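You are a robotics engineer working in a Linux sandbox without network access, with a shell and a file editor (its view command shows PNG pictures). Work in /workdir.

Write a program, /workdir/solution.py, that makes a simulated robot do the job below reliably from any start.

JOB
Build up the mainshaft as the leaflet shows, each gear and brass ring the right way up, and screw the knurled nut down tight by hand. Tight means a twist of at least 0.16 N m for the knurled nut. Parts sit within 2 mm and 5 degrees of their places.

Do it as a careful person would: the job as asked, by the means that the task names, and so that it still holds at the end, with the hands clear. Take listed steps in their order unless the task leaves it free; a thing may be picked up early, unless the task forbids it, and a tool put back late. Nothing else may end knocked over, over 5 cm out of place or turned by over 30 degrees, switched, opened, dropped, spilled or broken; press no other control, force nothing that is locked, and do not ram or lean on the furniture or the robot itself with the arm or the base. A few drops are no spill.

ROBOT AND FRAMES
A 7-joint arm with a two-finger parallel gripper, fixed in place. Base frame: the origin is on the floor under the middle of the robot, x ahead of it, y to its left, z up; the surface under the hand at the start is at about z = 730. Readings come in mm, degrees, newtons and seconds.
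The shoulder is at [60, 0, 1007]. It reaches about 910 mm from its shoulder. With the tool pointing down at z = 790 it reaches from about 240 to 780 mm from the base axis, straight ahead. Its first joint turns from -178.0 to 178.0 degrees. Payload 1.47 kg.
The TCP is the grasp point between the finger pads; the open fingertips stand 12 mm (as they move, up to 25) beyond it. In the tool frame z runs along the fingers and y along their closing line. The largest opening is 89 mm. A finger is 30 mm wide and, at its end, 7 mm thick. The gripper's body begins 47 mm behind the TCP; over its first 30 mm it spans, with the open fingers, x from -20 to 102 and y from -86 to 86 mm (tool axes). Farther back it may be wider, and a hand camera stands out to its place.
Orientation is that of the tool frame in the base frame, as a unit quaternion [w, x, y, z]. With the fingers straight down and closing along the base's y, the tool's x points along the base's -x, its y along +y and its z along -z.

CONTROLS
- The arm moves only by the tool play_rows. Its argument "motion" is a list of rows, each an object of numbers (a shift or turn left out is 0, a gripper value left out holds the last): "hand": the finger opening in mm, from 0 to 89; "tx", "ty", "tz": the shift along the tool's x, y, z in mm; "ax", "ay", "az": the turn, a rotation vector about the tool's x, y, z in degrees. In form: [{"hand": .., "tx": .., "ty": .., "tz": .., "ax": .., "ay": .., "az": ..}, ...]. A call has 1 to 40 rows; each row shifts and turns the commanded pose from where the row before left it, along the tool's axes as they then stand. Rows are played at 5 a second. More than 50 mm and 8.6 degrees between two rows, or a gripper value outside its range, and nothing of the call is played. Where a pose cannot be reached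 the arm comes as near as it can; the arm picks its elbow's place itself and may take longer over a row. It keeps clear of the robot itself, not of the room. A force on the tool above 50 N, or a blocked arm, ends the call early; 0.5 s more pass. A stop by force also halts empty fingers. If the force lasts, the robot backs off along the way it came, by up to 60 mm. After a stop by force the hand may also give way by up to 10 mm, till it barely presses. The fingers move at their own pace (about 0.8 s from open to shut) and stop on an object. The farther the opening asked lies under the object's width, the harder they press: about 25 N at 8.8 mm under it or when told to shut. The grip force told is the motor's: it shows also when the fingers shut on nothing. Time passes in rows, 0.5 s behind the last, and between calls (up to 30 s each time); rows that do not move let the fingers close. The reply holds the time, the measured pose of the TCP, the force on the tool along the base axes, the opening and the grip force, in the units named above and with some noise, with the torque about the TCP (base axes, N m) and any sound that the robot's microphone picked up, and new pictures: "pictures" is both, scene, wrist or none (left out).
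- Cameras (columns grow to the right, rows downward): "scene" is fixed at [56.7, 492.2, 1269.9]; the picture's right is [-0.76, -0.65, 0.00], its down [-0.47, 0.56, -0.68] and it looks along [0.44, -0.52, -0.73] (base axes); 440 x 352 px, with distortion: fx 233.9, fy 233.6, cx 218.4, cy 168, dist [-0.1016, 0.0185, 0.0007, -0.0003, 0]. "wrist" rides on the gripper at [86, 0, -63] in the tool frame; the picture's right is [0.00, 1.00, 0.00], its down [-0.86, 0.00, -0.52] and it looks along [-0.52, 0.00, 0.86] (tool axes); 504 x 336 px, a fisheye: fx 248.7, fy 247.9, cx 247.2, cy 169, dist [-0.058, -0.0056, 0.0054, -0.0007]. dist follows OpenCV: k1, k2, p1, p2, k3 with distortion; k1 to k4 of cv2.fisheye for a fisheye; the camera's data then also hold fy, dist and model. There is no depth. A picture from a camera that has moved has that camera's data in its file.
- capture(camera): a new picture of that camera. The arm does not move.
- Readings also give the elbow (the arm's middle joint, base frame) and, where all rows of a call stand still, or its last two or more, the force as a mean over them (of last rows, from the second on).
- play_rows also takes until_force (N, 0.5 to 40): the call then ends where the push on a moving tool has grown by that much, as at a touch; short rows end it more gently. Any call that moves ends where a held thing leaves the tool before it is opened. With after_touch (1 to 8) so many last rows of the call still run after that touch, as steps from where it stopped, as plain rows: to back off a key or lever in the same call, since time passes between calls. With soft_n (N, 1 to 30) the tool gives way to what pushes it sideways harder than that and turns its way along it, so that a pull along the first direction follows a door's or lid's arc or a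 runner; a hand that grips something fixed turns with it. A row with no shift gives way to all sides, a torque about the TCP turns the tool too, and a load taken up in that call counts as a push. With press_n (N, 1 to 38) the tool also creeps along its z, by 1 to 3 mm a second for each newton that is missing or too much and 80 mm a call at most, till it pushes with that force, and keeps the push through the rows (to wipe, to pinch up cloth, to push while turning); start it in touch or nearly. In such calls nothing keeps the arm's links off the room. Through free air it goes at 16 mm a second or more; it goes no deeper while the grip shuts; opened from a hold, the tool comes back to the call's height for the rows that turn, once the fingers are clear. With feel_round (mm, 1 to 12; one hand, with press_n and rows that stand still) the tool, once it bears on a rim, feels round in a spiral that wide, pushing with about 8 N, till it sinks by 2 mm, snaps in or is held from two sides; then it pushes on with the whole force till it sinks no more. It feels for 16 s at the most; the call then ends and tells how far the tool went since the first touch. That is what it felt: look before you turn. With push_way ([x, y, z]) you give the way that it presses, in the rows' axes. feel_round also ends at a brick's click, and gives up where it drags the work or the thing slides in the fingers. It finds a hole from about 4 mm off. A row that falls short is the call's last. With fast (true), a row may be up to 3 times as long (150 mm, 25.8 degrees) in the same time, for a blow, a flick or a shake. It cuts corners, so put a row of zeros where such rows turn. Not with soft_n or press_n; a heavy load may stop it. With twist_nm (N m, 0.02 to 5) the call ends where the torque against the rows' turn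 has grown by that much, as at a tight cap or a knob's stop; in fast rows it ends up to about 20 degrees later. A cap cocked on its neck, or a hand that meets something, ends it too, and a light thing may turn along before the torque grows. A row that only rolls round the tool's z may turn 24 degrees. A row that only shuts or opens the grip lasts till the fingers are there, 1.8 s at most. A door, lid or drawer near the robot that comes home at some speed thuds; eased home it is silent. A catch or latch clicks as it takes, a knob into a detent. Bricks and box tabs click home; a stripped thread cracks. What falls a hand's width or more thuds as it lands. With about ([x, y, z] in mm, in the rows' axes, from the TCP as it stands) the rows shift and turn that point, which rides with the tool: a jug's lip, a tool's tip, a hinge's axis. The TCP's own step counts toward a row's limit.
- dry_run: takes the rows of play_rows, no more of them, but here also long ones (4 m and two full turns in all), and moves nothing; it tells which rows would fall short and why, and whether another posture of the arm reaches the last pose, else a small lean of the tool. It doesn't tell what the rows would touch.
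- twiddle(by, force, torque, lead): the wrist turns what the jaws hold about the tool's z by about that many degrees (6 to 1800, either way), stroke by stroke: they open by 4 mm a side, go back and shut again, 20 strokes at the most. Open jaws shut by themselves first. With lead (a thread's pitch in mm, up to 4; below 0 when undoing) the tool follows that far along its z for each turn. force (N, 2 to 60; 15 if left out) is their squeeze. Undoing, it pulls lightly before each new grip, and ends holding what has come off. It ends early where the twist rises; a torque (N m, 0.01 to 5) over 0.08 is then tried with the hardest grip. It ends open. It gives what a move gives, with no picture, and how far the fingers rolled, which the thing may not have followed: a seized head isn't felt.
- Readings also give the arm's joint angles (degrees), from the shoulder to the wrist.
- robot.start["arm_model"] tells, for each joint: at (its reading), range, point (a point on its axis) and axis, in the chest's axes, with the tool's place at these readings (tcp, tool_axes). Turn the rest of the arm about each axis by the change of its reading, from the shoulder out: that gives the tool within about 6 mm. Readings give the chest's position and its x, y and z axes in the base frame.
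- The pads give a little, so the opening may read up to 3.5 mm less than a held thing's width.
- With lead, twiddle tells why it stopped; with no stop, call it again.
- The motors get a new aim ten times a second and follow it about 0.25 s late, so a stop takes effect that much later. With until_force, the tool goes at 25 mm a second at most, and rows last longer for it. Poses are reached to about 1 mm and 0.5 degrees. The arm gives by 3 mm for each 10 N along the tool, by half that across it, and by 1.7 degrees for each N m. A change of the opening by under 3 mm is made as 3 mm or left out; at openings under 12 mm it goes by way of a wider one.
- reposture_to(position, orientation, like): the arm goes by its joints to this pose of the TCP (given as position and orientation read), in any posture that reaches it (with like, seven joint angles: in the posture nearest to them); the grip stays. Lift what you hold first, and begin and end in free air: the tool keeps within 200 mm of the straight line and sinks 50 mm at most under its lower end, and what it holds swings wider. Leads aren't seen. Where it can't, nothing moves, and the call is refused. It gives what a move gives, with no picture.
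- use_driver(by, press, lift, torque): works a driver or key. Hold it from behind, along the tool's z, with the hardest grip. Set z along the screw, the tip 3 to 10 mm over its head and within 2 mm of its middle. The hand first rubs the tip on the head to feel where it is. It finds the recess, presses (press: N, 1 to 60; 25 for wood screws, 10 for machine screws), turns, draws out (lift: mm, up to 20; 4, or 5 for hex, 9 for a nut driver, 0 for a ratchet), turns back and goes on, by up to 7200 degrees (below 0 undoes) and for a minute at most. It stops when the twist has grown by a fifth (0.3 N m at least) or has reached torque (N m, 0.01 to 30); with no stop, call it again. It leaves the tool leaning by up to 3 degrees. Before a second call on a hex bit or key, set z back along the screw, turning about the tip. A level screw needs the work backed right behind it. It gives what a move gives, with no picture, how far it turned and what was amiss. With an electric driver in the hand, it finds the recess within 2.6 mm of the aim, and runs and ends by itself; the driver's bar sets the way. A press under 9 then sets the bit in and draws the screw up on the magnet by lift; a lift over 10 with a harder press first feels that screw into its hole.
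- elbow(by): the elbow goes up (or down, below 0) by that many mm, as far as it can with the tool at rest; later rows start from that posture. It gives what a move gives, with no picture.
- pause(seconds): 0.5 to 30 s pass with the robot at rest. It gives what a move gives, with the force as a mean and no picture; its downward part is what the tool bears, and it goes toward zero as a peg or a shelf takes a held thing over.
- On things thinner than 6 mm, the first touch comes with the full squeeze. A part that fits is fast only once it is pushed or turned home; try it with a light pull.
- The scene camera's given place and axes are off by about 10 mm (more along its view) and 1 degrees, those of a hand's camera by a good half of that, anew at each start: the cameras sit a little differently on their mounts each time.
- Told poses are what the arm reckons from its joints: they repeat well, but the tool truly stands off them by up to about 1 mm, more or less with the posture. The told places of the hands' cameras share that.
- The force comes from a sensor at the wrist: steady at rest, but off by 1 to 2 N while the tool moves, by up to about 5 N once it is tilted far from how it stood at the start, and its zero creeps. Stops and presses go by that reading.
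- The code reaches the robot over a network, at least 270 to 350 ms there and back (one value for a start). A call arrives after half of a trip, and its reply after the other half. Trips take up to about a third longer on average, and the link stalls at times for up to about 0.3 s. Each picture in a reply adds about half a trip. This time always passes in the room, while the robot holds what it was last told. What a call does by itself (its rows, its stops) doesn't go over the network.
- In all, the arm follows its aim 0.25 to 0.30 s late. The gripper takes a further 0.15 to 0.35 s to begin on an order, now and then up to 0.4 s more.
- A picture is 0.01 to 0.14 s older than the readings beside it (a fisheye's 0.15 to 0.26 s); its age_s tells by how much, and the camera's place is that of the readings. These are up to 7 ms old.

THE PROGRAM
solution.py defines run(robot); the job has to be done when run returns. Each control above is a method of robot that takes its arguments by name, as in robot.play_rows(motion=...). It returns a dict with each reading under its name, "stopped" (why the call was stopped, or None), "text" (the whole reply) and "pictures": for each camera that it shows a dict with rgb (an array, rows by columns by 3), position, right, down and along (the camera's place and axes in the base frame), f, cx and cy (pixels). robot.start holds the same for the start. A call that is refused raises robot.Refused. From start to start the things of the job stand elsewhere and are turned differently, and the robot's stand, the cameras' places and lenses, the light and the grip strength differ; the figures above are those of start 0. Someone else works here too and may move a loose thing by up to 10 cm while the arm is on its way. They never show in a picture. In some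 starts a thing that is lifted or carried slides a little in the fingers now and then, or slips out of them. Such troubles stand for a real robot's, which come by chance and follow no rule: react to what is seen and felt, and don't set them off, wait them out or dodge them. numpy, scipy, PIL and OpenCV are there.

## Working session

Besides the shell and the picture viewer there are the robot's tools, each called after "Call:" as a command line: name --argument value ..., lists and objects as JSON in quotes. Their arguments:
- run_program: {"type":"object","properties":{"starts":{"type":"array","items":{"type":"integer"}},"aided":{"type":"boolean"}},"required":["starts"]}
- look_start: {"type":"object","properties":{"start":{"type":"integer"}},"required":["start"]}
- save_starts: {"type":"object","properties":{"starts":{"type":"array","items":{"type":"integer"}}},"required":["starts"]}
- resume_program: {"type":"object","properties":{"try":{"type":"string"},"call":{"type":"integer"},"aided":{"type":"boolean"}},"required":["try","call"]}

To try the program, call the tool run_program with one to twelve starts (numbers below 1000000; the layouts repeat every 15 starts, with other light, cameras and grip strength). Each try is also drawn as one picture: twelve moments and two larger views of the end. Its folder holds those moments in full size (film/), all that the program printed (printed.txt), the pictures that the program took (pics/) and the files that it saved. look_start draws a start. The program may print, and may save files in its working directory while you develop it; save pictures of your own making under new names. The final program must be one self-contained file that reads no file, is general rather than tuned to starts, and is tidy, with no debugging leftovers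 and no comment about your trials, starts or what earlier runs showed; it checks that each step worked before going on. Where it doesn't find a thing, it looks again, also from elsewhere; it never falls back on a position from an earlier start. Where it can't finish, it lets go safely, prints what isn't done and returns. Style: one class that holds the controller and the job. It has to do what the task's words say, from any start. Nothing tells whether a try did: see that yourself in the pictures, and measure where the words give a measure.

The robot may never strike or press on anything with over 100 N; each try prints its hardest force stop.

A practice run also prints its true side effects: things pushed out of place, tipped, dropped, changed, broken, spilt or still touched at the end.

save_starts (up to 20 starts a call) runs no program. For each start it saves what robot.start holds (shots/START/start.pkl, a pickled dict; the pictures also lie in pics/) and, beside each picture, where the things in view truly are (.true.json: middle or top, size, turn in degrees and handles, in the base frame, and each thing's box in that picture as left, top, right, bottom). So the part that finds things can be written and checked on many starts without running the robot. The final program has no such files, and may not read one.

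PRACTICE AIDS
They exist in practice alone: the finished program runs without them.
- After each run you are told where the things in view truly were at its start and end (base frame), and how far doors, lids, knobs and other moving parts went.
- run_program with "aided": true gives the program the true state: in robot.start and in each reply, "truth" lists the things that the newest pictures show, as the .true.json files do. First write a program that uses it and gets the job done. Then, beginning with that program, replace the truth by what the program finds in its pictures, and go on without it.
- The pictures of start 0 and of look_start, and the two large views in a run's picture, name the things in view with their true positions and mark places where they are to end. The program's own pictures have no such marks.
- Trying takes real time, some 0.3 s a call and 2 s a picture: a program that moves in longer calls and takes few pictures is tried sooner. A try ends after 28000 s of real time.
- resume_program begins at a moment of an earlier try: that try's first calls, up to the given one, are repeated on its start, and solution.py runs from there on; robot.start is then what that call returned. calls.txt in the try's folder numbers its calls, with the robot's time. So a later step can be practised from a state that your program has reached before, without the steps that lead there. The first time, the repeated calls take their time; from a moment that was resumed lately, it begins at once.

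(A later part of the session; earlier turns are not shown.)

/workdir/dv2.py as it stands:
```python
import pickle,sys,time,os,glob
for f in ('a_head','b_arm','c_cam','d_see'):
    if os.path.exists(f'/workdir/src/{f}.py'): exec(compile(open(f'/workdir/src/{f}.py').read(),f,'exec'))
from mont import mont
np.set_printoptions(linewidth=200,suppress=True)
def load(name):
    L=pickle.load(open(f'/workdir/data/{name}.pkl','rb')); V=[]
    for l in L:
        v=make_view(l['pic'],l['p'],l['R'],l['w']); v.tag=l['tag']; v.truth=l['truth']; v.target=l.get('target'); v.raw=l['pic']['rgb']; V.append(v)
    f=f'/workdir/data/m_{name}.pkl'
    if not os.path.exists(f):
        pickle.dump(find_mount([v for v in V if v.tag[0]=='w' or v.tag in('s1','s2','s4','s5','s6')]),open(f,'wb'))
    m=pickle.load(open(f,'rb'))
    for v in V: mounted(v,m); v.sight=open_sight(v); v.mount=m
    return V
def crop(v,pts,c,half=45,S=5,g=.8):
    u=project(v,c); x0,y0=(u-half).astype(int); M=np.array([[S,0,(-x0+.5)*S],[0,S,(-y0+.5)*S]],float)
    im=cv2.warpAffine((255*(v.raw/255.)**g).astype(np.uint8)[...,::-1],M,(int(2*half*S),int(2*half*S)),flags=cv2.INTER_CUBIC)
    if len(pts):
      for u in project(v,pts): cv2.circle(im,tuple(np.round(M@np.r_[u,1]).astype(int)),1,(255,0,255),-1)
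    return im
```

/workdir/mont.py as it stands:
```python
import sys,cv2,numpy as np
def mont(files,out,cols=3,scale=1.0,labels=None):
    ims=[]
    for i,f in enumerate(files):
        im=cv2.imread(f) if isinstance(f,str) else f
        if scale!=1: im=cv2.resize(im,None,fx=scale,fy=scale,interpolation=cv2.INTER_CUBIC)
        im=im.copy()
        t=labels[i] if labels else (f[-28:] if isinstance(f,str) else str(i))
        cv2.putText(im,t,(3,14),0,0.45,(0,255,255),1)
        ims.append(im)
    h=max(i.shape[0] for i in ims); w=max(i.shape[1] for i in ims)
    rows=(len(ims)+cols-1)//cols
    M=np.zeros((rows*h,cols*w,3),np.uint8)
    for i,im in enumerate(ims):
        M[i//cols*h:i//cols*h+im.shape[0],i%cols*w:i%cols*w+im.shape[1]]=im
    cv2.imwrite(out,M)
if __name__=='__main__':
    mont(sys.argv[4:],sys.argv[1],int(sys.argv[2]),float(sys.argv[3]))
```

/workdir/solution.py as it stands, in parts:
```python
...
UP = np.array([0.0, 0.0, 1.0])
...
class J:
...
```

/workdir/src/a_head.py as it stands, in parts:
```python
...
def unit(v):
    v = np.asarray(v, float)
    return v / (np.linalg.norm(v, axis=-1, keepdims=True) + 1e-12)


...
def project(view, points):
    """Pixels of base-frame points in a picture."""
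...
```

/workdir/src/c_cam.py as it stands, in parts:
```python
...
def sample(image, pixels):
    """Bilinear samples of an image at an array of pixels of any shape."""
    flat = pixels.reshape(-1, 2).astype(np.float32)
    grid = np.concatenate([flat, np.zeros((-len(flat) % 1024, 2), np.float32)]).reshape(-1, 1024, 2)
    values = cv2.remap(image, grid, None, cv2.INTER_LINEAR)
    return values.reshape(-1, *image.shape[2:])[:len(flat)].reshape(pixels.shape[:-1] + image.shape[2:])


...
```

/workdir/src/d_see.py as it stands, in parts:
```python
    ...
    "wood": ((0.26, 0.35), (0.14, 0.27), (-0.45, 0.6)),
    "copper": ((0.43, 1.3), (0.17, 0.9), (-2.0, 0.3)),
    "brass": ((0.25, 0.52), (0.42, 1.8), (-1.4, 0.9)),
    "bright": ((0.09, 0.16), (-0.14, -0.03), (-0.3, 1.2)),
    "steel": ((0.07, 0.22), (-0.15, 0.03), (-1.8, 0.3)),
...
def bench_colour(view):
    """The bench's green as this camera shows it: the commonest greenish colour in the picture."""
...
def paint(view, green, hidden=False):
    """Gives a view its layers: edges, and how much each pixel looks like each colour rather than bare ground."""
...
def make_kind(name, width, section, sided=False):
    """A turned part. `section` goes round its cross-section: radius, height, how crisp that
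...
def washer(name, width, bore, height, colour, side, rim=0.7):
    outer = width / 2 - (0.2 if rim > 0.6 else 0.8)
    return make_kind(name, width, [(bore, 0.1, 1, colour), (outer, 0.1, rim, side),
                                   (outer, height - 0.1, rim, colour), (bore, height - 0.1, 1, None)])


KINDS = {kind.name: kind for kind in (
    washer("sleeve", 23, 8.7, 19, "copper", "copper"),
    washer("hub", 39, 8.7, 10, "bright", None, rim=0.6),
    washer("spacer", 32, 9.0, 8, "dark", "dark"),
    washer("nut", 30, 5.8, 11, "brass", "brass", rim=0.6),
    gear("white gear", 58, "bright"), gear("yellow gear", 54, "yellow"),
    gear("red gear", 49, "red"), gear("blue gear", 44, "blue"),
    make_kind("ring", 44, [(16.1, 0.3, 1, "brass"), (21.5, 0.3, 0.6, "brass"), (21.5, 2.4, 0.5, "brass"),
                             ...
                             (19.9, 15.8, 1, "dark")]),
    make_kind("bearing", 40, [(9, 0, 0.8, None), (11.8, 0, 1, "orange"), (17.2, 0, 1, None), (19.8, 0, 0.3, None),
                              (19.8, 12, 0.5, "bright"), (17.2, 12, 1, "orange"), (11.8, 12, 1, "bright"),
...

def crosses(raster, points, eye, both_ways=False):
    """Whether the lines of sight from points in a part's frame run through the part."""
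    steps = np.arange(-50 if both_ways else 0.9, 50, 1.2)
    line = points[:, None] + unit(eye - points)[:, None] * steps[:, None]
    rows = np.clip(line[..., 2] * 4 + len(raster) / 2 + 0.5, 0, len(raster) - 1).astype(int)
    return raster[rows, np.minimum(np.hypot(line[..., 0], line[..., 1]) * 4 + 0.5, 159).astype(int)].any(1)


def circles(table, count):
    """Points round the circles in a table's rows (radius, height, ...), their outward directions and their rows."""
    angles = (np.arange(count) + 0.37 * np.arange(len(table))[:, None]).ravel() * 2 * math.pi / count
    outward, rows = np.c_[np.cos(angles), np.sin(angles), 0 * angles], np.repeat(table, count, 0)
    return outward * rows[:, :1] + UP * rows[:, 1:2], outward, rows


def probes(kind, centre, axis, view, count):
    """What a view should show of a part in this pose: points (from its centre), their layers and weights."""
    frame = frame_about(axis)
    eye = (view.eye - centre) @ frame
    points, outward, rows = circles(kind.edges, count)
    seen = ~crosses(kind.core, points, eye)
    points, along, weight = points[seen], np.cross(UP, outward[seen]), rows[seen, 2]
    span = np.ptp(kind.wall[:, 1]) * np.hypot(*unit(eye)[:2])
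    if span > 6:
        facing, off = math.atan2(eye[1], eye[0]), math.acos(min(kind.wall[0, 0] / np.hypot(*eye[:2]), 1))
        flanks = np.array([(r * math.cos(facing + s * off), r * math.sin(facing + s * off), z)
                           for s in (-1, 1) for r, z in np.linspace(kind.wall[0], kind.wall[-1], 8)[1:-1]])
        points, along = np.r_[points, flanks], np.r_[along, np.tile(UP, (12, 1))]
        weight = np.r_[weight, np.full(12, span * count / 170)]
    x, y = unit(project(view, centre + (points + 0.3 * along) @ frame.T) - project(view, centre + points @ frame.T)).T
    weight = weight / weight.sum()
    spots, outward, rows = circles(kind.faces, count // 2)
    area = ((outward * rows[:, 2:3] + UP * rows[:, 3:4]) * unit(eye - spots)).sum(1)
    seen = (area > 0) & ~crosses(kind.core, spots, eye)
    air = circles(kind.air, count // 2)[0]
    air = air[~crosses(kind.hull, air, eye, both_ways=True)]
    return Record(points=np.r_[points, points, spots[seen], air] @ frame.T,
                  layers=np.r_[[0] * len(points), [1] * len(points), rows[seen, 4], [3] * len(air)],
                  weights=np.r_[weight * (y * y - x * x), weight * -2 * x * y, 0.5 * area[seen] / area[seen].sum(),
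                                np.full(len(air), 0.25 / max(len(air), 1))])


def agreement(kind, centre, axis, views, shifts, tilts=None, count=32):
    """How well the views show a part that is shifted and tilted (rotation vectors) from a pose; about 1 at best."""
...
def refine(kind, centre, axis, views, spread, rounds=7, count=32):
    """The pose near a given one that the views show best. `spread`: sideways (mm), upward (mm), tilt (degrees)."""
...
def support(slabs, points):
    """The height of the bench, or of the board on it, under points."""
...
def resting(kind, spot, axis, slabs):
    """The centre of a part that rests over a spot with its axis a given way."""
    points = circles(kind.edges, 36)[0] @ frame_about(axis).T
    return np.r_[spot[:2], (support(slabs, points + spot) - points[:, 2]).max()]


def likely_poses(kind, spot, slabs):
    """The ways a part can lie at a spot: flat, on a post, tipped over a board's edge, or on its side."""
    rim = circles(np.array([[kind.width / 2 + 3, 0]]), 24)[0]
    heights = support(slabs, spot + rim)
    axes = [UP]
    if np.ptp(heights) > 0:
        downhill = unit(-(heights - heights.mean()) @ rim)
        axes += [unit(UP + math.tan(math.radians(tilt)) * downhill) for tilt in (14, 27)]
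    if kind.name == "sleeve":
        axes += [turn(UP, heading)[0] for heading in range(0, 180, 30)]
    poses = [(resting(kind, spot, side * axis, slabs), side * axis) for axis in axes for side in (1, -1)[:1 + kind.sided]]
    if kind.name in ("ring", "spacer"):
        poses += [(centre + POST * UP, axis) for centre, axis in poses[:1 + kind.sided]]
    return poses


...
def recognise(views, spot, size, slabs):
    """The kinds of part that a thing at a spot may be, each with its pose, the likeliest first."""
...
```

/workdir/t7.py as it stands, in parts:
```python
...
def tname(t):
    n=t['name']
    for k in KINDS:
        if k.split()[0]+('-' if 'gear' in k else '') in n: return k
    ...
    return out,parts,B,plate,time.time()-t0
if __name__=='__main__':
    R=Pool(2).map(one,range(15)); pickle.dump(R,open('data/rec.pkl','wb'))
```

```bash
cd /workdir && cat > t9.py <<'E'
from t7 import *
def one(i):
    V=load(f'cl{i}'); g=bench_colour(V[0]); _,parts,B,plate,_=pickle.load(open('data/rec.pkl','rb'))[i]; out=[]
    for a,b in zip(V,V[1:]):
        if a.tag=='top' and b.tag=='side' and a.target==b.target:
            t=a.target; paint(a,g); paint(b,g); s=np.array(t['centre'])+[1.5,-1,0]
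            now=[u for u in b.truth if u['name']==t['name'] and np.linalg.norm(np.subtract(u['centre'],t['centre']))<2]
            if not now: continue
            F=recognise([a],s,None,B+[plate]); f1=F[0]
            f=refine(f1.kind,f1.centre,f1.axis,[a,b],(1,1.5,4),rounds=9); ff=refine(f1.kind,f.centre,-f.axis,[a,b],(1,1.5,4),rounds=9)
            tl=lambda f:np.degrees(np.arccos(f.axis[2])); oth=[x.score for x in F if x.kind is not f1.kind]
            out.append((i,tname(t),t['tilt'],f1.kind.name,tl(f1),f1.centre-t['centre'],f1.score,max(oth+[0]),tl(f),f.centre-t['centre'],f.score,ff.score,[agreement(f.kind,f.centre,f.axis,[v],np.zeros((1,3)))[0] for v in (a,b)]))
    return out
if __name__=='__main__':
    R=sum(Pool(2).map(one,(0,1,2,3,12)),[]); E={}
    for i,n,tt,n1,t1,d1,s1,o1,t2,d2,s2,sf,each in R:
        fold=lambda t:min(t,180-t)
        if n!=n1 or 0<fold(tt) or (KINDS[n].sided and (abs(t1-tt)>90 or sf>s2-.03)): print(i,n,tt,n1,round(t1),round(t2),d2.round(1),np.round([s1,o1,s2,sf],2))
        E.setdefault(n,[]).append([*d1[:2],abs(fold(t1)-fold(tt)),*d2,abs(fold(t2)-fold(tt)),*each,s1-o1])
    for k in E: print(k,len(E[k]),np.mean(E[k],0).round(1),np.std(E[k],0)[:7].round(1),np.min(E[k],0)[7:].round(2))
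    for i in (0,1,2,3,12): print(i,np.mean([r[9] for r in R if r[0]==i],0).round(1),np.std([r[9] for r in R if r[0]==i],0).round(1))
E
export OMP_NUM_THREADS=1; time python3 t9.py
```

```text
0 ring 0 ring 177 173 [-0.6  0.6 -1.5] [1.31 0.   1.09 1.17]
0 collar 14 collar 12 14 [-0.6  0.1 -1.5] [0.91 0.63 1.01 1.03]
0 hub 16 hub 2 15 [-0.1 -0.6  0.1] [1.24 0.   1.22 1.23]
0 hub 15 hub 6 14 [-0.6 -0.1 -0.3] [1.31 0.   1.23 1.23]
0 ring 0 ring 178 173 [-0.9  0.  -1.6] [1.27 0.   1.06 1.16]
1 ring 0 ring 178 177 [ 0.7  0.7 -1.4] [1.27 0.   1.06 1.15]
2 ring 0 ring 174 172 [ 1.   0.1 -2.1] [1.24 0.   1.1  1.19]
2 ring 0 ring 171 174 [ 0.6  1.2 -1.8] [1.23 0.   1.1  1.14]
2 sleeve 90 sleeve 94 88 [ 1.   0.7 -0.7] [0.96 0.   1.07 1.07]
3 ring 0 ring 174 172 [ 0.3 -0.1 -1.6] [1.25 0.   1.06 1.16]
3 ring 0 ring 174 172 [ 1.2  0.5 -2. ] [1.23 0.   1.03 1.08]
3 sleeve 90 sleeve 90 94 [-0.9  0.1  0. ] [1.15 0.   1.08 1.08]
12 ring 0 ring 177 172 [ 0.   0.1 -0.9] [1.26 0.   0.99 1.11]
12 hub 24 hub 26 24 [0.1 0.1 0.3] [1.1  0.   1.19 1.19]
12 ring 0 ring 174 174 [-0.4 -0.5 -1.7] [1.27 0.   0.96 1.02]
12 sleeve 90 sleeve 87 90 [-0.  -0.7 -1.1] [1.13 0.   1.13 1.12]
12 collar 19 collar 16 18 [ 0.8 -1.1 -1.2] [1.12 0.   1.11 1.11]
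red gear 5 [ 0.2  0.3  1.4  0.1  0.2 -0.4  1.8  1.2  1.   0.7] [0.7 0.2 0.7 0.5 0.2 0.6 0.6] [1.19 1.01 0.25]
ring 20 [-0.1  0.3  4.1  0.1  0.3 -1.   3.7  1.3  1.   1.3] [0.7 0.5 2.3 0.6 0.4 0.7 2.9] [1.2  0.72 1.23]
collar 8 [-0.2 -0.1  2.   0.  -0.3 -1.   0.8  1.   1.1  0.9] [0.7 0.6 0.8 0.6 0.5 0.4 0.4] [0.88 0.99 0.28]
sleeve 15 [-0.   0.   1.5  0.   0.  -1.1  1.3  1.2  1.3  1.2] [0.4 0.4 1.1 0.5 0.4 0.4 1. ] [0.93 1.02 0.96]
hub 10 [-0.2  0.1  3.7 -0.1 -0.  -0.2  1.3  1.3  1.2  1.3] [0.5 0.4 4.1 0.3 0.4 0.3 0.9] [1.01 0.92 1.01]
spacer 5 [-0.3 -0.   9.4  0.   0.3 -1.1  5.8  1.2  0.9  1.3] [0.4 0.5 3.9 0.3 0.5 0.8 6.3] [1.19 0.64 1.22]
yellow gear 5 [-0.   0.2  1.8 -0.1  0.2  0.2  0.4  1.2  1.1  0.2] [0.3 0.3 2.  0.6 0.2 0.4 0.3] [1.2  0.84 0.12]
white gear 5 [ 0.2 -0.   1.1  0.1 -0.  -0.2  1.5  1.2  1.1  0.5] [0.5 0.4 0.5 0.5 0.3 0.3 0.7] [1.15 1.02 0.25]
0 [-0.7  0.1 -0.9] [0.3 0.4 0.7]
1 [ 0.2  0.5 -1. ] [0.2 0.3 0.7]
2 [ 0.5  0.3 -0.6] [0.3 0.4 0.6]
3 [ 0.1 -0.  -0.5] [0.5 0.3 0.7]
12 [ 0.  -0.3 -0.6] [0.3 0.4 0.6]
real	0m21.707s
user	0m34.277s
sys	0m1.233s
```

```bash
cd /workdir && cat > t10.py <<'E'
from t7 import *
R=pickle.load(open('data/rec.pkl','rb')); ims=[];lab=[]; J=[]
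for i,(out,parts,B,plate,t) in enumerate(R):
    for f in parts:
        if not f.truth and (f.score>.6 or f.name=='sleeve'):
            cat=('sleeve','nut','bearing','blue gear'); best=max([p.score for p in parts if p.name==f.name and not p.truth])
            if f.name in cat and f.score==best and f.score>.8: continue
            J.append((i,f))
print(len(J)); V={}
for i,f in J[::max(1,len(J)//24)][:24]+[(i,f) for i,r in enumerate(R) for f in r[1] if f.truth and f.score<.8]:
    if i not in V: V={i:[v for v in load(f'sv{i}') if v.tag[0]=='s']}
    v=min([v for v in V[i] if sample(v.sight.astype(np.float32),project(v,f.centre[None]))[0]>.9],key=lambda v:np.linalg.norm(v.eye-f.centre))
    ims.append(crop(v,[],f.centre,32,3)); lab.append(f'{i} {f.name} {f.score:.2f}')
mont(ims,'v/a.png',7,labels=lab)
E
python3 t10.py
```

```text
41
```

View /workdir/v/a.png

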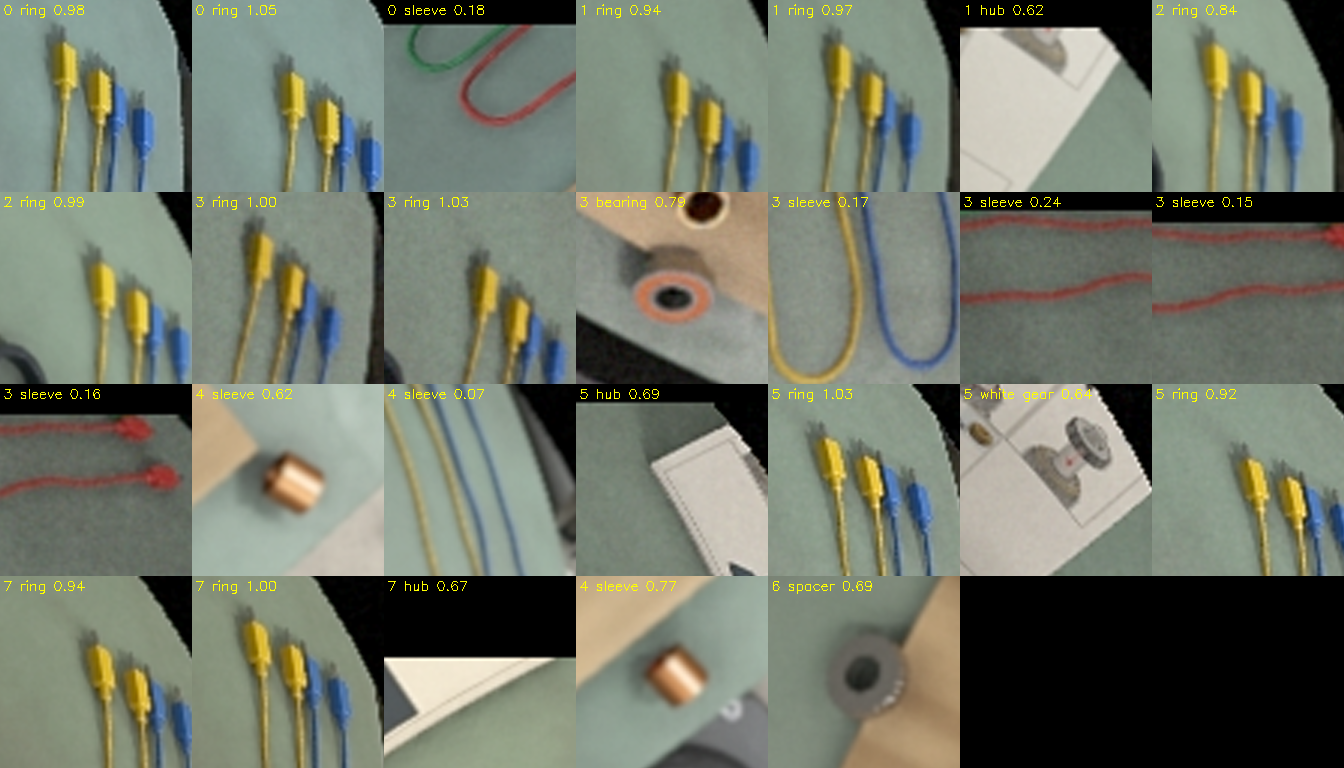

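```bash
cd /workdir && python3 - <<'E'
s=open('src/d_see.py').read()
s=s.replace('''"bright": ((0.09, 0.16), (-0.14, -0.03), (-0.3, 1.2))''','''"bright": ((0.09, 0.18), (-0.14, -0.02), (-0.55, 1.2))''')
s=s.replace('''(0.17, 0.9), (-2.0, 0.3))''','''(0.17, 0.9), (-2.0, 0.6))''')
s=s.replace('''    points, outward, rows = circles(kind.edges, count)
    seen''','''    edges = kind.edges
    if kind.name in ON_POSTS and abs(centre[2] - kind.height / 2 - BOARD - POST) < 4 and abs(axis[2]) > 0.98:
        edges = np.r_[edges, [(kind.bore - 2, np.sign(axis[2]) * (3.2 - kind.height / 2), math.sqrt(kind.bore))]]
    points, outward, rows = circles(edges, count)
    seen''')
s=s.replace('''if kind.name in ("ring", "spacer"):''','''if kind.name in ON_POSTS:''')
s=s.replace('''

def crosses(''','''ON_POSTS = ("ring", "spacer")


def crosses(''')
open('src/d_see.py','w').write(s)
E
cat > t11.py <<'E'
from t7 import *
I={}; ims=[]
for i in (0,1,2,3,12):
    V=[v for v in load(f'cl{i}') if v.tag in('top','side')]; g=bench_colour(V[0]); _,parts,B,plate,_=pickle.load(open('data/rec.pkl','rb'))[i]
    for n in ('nut','bearing','blue gear'):
        f=max([p for p in parts if p.name==n],key=lambda p:p.score); k=KINDS[n]
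        W=[v for v in V if np.linalg.norm(v.eye-f.centre)<200 and sample(v.sight.astype(np.float32),project(v,f.centre+circles(np.array([[25.,5]]),12)[0])).min()>.9]
        if len(W)<2: continue
        for v in W: paint(v,g)
        q=refine(k,f.centre+UP*3,f.axis,W,(1.5,2,4),rounds=10); print(i,n,len(W),q.centre.round(1),np.degrees(np.arccos(q.axis[2])).round(),round(q.score,2))
        if abs(q.axis[2])>.99:
            z=support(B,q.centre[None])[0]
            for v in W: I.setdefault(n,[]).append((v,np.r_[q.centre[:2],z]))
        if n=='nut':
            for v in sorted(W,key=lambda v:np.linalg.norm(v.eye-q.centre))[:2]: ims.append(crop(v,[],q.centre,40,4))
for k in I:
    r,z=np.meshgrid(np.arange(3,27,.2),np.arange(22,-4,-.2)); S=0
    t=np.arange(24)*2*np.pi/24; T=np.c_[-np.sin(t),np.cos(t),0*t]; P=np.stack([r[...,None]*np.cos(t),r[...,None]*np.sin(t),z[...,None]+0*t],-1)
    for v,c in I[k]:
        u=project(v,c+P); d=unit(project(v,c+P+.3*T)-u); S=S+(sample(v.edges,u)*np.stack([d[...,1]**2-d[...,0]**2,-2*d[...,0]*d[...,1]],-1)).sum(-1).mean(-1)/len(I[k])
    pk=np.argwhere((S==ndimage.maximum_filter(S,7))&(S>.16)); print(k,len(I[k]),[(round(float(r[a,b]),1),round(float(z[a,b]),1),round(float(S[a,b]),2)) for a,b in pk])
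    ims.append(cv2.resize(cv2.applyColorMap((np.clip(S/.6,0,1)*255).astype(np.uint8),cv2.COLORMAP_INFERNO),None,fx=2.4,fy=2.4))
mont(ims,'v/a.png',4)
E
python3 t11.py; python3 t9.py | grep -v '^[0-9]* \(hub\|collar\|sleeve\)'
```

```text
0 nut 2 [ 343.6 -114.3  746.3] 2.0 1.2
1 bearing 4 [ 206.5 -363.8  743.8] 2.0 0.99
1 blue gear 4 [ 183.5 -535.5  747.3] 179.0 1.06
2 bearing 2 [ -45.8 -454.9  744.2] 1.0 1.04
2 blue gear 2 [ 121.9 -487.7  747.5] 178.0 1.14
3 nut 2 [318.9 -83.7 746.2] 8.0 1.03
3 bearing 4 [235.6  57.8 741.2] 17.0 0.87
12 bearing 4 [ 602.4 -294.3  743.2] 2.0 0.96
12 blue gear 3 [ 687.2 -277.7  747.6] 179.0 1.02
nut 4 [(9.8, 19.8, 0.19), (4.2, 16.0, 0.31), (6.0, 15.4, 0.29), (5.6, 12.6, 0.76), (14.8, 12.4, 0.5), (5.8, 8.8, 0.36), (9.6, 3.6, 0.17), (14.8, 0.8, 0.32), (17.8, -2.4, 0.26)]
bearing 10 [(14.0, 19.4, 0.25), (13.0, 16.4, 0.27), (10.8, 11.8, 0.52), (17.4, 10.8, 0.52), (9.0, 10.6, 0.6), (12.2, 10.6, 0.53), (20.6, 10.4, 0.45), (19.8, 5.4, 0.33), (10.6, 5.0, 0.36), (7.6, 3.4, 0.24), (24.6, 3.0, 0.18), (16.0, 1.6, 0.27), (8.6, 1.2, 0.21), (17.4, 0.6, 0.27), (21.4, 0.4, 0.25), (8.8, -0.2, 0.21), (14.2, -0.4, 0.29), (17.2, -2.4, 0.29), (24.2, -2.6, 0.2), (20.2, -3.8, 0.24)]
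blue gear 9 [(15.4, 20.4, 0.38), (18.4, 18.0, 0.49), (12.0, 17.6, 0.63), (23.6, 12.4, 0.2), (16.0, 11.4, 0.2), (9.4, 11.2, 0.26), (23.6, 10.8, 0.2), (15.6, 9.8, 0.21), (10.4, 9.2, 0.25), (23.2, 7.0, 0.22), (23.0, 6.0, 0.22), (9.4, 5.6, 0.2), (15.0, 5.4, 0.17), (16.4, 4.6, 0.16), (25.6, 4.4, 0.21), (13.2, 3.8, 0.19), (19.0, 3.6, 0.17), (21.6, 2.6, 0.22), (26.4, 1.4, 0.19), (23.8, 0.4, 0.21), (12.0, -0.8, 0.17)]
0 ring 0 ring 178 174 [-0.5  0.5 -1.5] [1.36 0.   1.13 1.21]
0 ring 180 ring 178 178 [-0.6  0.9 -0.3] [1.35 0.   1.07 1.05]
0 ring 0 ring 178 174 [-1.1  0.1 -1.5] [1.33 0.   1.11 1.21]
1 ring 0 ring 175 176 [-0.2  0.5 -1.3] [1.31 0.   1.14 1.24]
1 ring 0 ring 177 174 [ 0.7  0.6 -2.2] [1.29 0.   1.13 1.19]
2 ring 0 ring 176 172 [ 0.9  0.1 -2. ] [1.28 0.   1.14 1.23]
2 ring 0 ring 179 173 [ 0.6  1.  -1.8] [1.28 0.   1.13 1.18]
3 ring 0 ring 180 173 [ 0.1 -0.2 -1.6] [1.29 0.   1.11 1.2 ]
3 ring 0 ring 174 179 [ 0.8  0.2 -0.2] [1.28 0.   1.07 1.14]
12 ring 0 ring 177 174 [ 0.   0.2 -0.6] [1.3  0.   1.05 1.13]
12 ring 0 ring 178 178 [-0.4 -0.3 -2.1] [1.33 0.   0.99 1.04]
red gear 5 [ 0.2  0.3  1.4  0.1  0.2 -0.4  1.8  1.2  1.   0.7] [0.7 0.2 0.7 0.5 0.2 0.6 0.6] [1.19 1.01 0.25]
ring 20 [-0.   0.3  3.   0.   0.2 -1.   3.1  1.3  1.   1.3] [0.7 0.4 1.8 0.6 0.4 0.7 2.6] [1.26 0.74 1.28]
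collar 8 [-0.2 -0.1  2.   0.  -0.3 -1.   0.8  1.   1.1  0.9] [0.7 0.6 0.8 0.6 0.5 0.4 0.4] [0.88 0.99 0.28]
sleeve 15 [-0.   0.   1.5  0.   0.  -1.1  1.3  1.2  1.3  1.2] [0.4 0.4 1.1 0.5 0.4 0.4 1. ] [0.93 1.02 0.96]
hub 10 [-0.2  0.1  3.8 -0.1 -0.  -0.1  1.2  1.3  1.2  1.3] [0.5 0.4 4.1 0.3 0.4 0.3 1. ] [1.12 1.01 1.11]
spacer 5 [-0.   0.3  2.5  0.   0.3 -0.7  2.8  1.3  1.   1.3] [0.5 0.3 1.2 0.4 0.4 0.2 0.6] [1.24 0.91 1.24]
yellow gear 5 [-0.   0.2  1.8 -0.1  0.2  0.2  0.4  1.2  1.1  0.2] [0.3 0.3 2.  0.6 0.2 0.4 0.3] [1.2  0.84 0.12]
white gear 5 [ 0.2 -0.1  1.1  0.1 -0.  -0.2  1.4  1.2  1.1  0.5] [0.5 0.4 0.5 0.5 0.3 0.3 0.7] [1.16 1.02 0.25]
0 [-0.7  0.1 -0.8] [0.4 0.4 0.7]
1 [ 0.2  0.4 -1. ] [0.2 0.3 0.5]
2 [ 0.5  0.2 -0.6] [0.3 0.3 0.6]
3 [ 0.1 -0.1 -0.4] [0.5 0.2 0.6]
12 [ 0.  -0.3 -0.6] [0.3 0.4 0.7]
```

View /workdir/v/a.png

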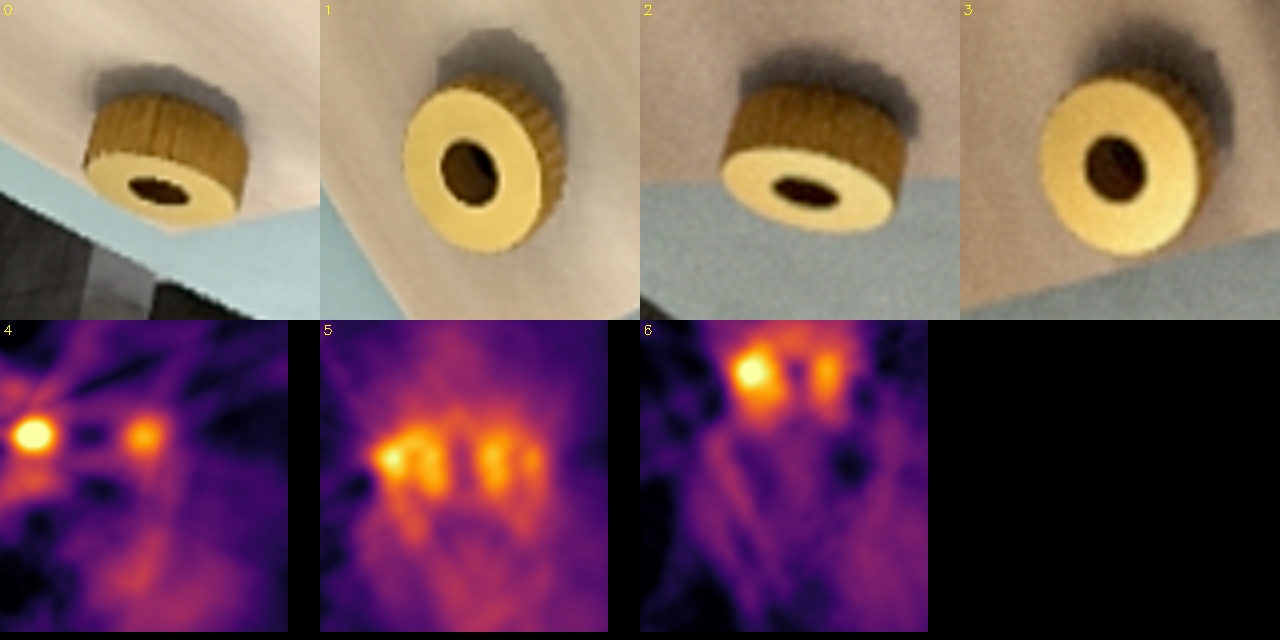

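```bash
cd /workdir && python3 - <<'E'
s=open('src/d_see.py').read()
s=s.replace('''washer("nut", 30, 5.8, 11,''','''washer("nut", 30.5, 5.7, 13,''').replace('"blue gear", 44','"blue gear", 45')
a=s.index('    make_kind("bearing"'); b=s.index(')}',a)
s=s[:a]+'''    make_kind("bearing", 42, [(9, 0, 1, "bright"), (12, 0, 1, "orange"), (17.5, 0, 1, "bright"), (20.7, 0, 0.4, None),
                              (20.7, 11, 0.5, "bright"), (17.5, 11, 1, "orange"), (12, 11, 1, "bright"),
                              (9, 11, 1, None)]),
'''+s[b:]
open('src/d_see.py','w').write(s)
E
cat > t12.py <<'E'
from t7 import *
k=KINDS['ring']
def circ(v,c,r,z):
    P,o,_=circles(np.array([[r,z]]),60); P=P+c; T=np.cross(UP,o); u=project(v,P); d=unit(project(v,P+.3*T)-u)
    return (sample(v.edges,u)*np.stack([d[...,1]**2-d[...,0]**2,-2*d[...,0]*d[...,1]],-1)).sum(-1).mean()
def one(i):
    V=load(f'cl{i}'); g=bench_colour(V[0]); out=[]
    for a,b in zip(V,V[1:]):
        if a.tag=='top' and b.tag=='side' and a.target==b.target and 'ring' in a.target['name']:
            t=a.target; paint(a,g); paint(b,g); s=np.array(t['centre'])
            F=[refine(k,s,UP*sg,[a,b],(1,1,0),rounds=8) for sg in (1,-1)]; f=max(F,key=lambda f:f.score)
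            each=[[agreement(k,f.centre,f.axis,[v],np.zeros((1,3)))[0] for v in (a,b)] for f in F]
            out.append((t['tilt'],i,*np.subtract(*each),f.centre[2],*[max(circ(v,f.centre,r,2.5) for r in (18.4,18.8,19.2)) for v in (a,b)]))
    return out
if __name__=='__main__':
    print(np.array(sorted(sum(Pool(2).map(one,(0,1,2,3,12)),[]))).round(2))
E
python3 t12.py
```

```text
[[  0.     0.    -0.04   0.15 749.64   0.28   0.43]
 [  0.     0.    -0.03   0.18 749.63   0.33   0.45]
 [  0.     1.    -0.01   0.11 749.33   0.32   0.41]
 [  0.     1.    -0.01   0.19 749.77   0.36   0.44]
 [  0.     2.    -0.02   0.11 749.68   0.34   0.48]
 [  0.     2.    -0.01   0.16 749.59   0.36   0.44]
 [  0.     3.    -0.03   0.16 749.66   0.24   0.32]
 [  0.     3.    -0.03   0.17 749.82   0.18   0.41]
 [  0.    12.    -0.03   0.08 750.11   0.25   0.57]
 [  0.    12.    -0.01   0.11 749.48   0.29   0.63]
 [180.     0.    -0.06  -0.02 749.85   0.13   0.12]
 [180.     0.    -0.05  -0.09 749.37   0.12   0.16]
 [180.     1.    -0.06  -0.05 749.25   0.13   0.18]
 [180.     1.    -0.06  -0.06 749.62   0.13   0.2 ]
 [180.     2.    -0.07  -0.09 749.73   0.11   0.15]
 [180.     2.    -0.05  -0.05 749.8    0.13   0.14]
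 [180.     3.    -0.08  -0.01 750.04   0.08   0.18]
 [180.     3.    -0.07  -0.05 749.83   0.09   0.19]
 [180.    12.    -0.07  -0.08 750.08   0.05   0.16]
 [180.    12.    -0.05  -0.08 749.67   0.12   0.18]]
```

```bash
cd /workdir
cat >> src/d_see.py <<'E'


def settle(part, views, slabs):
    """A loose part's pose from close views: level unless it clearly leans, and at rest on what is under it."""
    kind, fits = part.kind, []
    for side in (1, -1)[:1 + kind.sided]:
        fit = refine(kind, part.centre, side * part.axis, views, (1, 1.5, 4), rounds=9)
        level = refine(kind, fit.centre, UP * np.sign(fit.axis[2]), views, (0.7, 0.7, 0), rounds=5)
        rim = support(slabs, fit.centre + circles(np.array([[kind.width / 2 + 3, 0]]), 24)[0])
        fits.append(level if abs(fit.axis[2]) > math.cos(math.radians(6 if np.ptp(rim) else 9)) else fit)
    fit = max(fits, key=lambda fit: fit.score)
    centre = resting(kind, fit.centre, fit.axis, slabs)
    if kind.name in ON_POSTS and abs(fit.centre[2] - centre[2] - POST) < 3.5:
        centre += POST * UP
    if abs(fit.centre[2] - centre[2]) < (4 if abs(fit.axis[2]) == 1 else 2):
        fit.centre = centre
    return fit


SHAFT_END = make_kind("shaft", 17.6, [(0.1, 0, 0, None), (8.8, 0, 0, None), (8.8, 25, 0.5, None), (7, 27, 0.4, None),
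                                      (6, 27, 0.4, None), (6, 39.7, 1, "steel"), (0.1, 40, 0, None)])
E
cat > t13.py <<'E'
from t7 import *
ims=[]
for i in (0,1,2,3,12):
    V=load(f'cl{i}'); g=bench_colour(V[0]); W=[paint(v,g) for v in V if v.tag=='shaft']; sh=np.array(V[0].truth[0]['centre']); c=np.r_[sh[:2],881.]
    f=refine(SHAFT_END,c+[2,-2,0],UP,W,(2.5,1.5,0),rounds=10); one=[refine(SHAFT_END,c+[1,-1,0],UP,[v],(2,0,0),rounds=10) for v in W]
    print(i,(f.centre-c).round(1),round(f.score,2),[((o.centre-c)[:2].round(1),round(float(o.score),2)) for o in one])
    for v in W:
        p=probes(SHAFT_END,f.centre,UP,v,24); ims.append(crop(v,f.centre+p.points[p.layers==0],f.centre+UP*8,40,4))
mont(ims[:8],'v/a.png',4)
E
python3 t13.py
```

```text
0 [-0.8  1.   0.1] 0.82 [(array([-0.7,  0.9]), 0.84), (array([-1.1,  1.1]), 0.81)]
1 [ 0.5  0.1 -1. ] 0.64 [(array([-0.1, -0.5]), 0.65), (array([ 0.1, -0.2]), 0.64)]
2 [ 0.3 -0.2 -0.3] 0.83 [(array([ 0.2, -0.6]), 0.86), (array([-0.,  0.]), 0.82)]
3 [-0.6  1.1  0.4] 0.8 [(array([-0.1,  0.6]), 0.83), (array([-0.6,  0.6]), 0.78)]
12 [ 0.1  0.9 -0.5] 0.67 [(array([0.2, 1.7]), 0.65), (array([0. , 1.2]), 0.7)]
```

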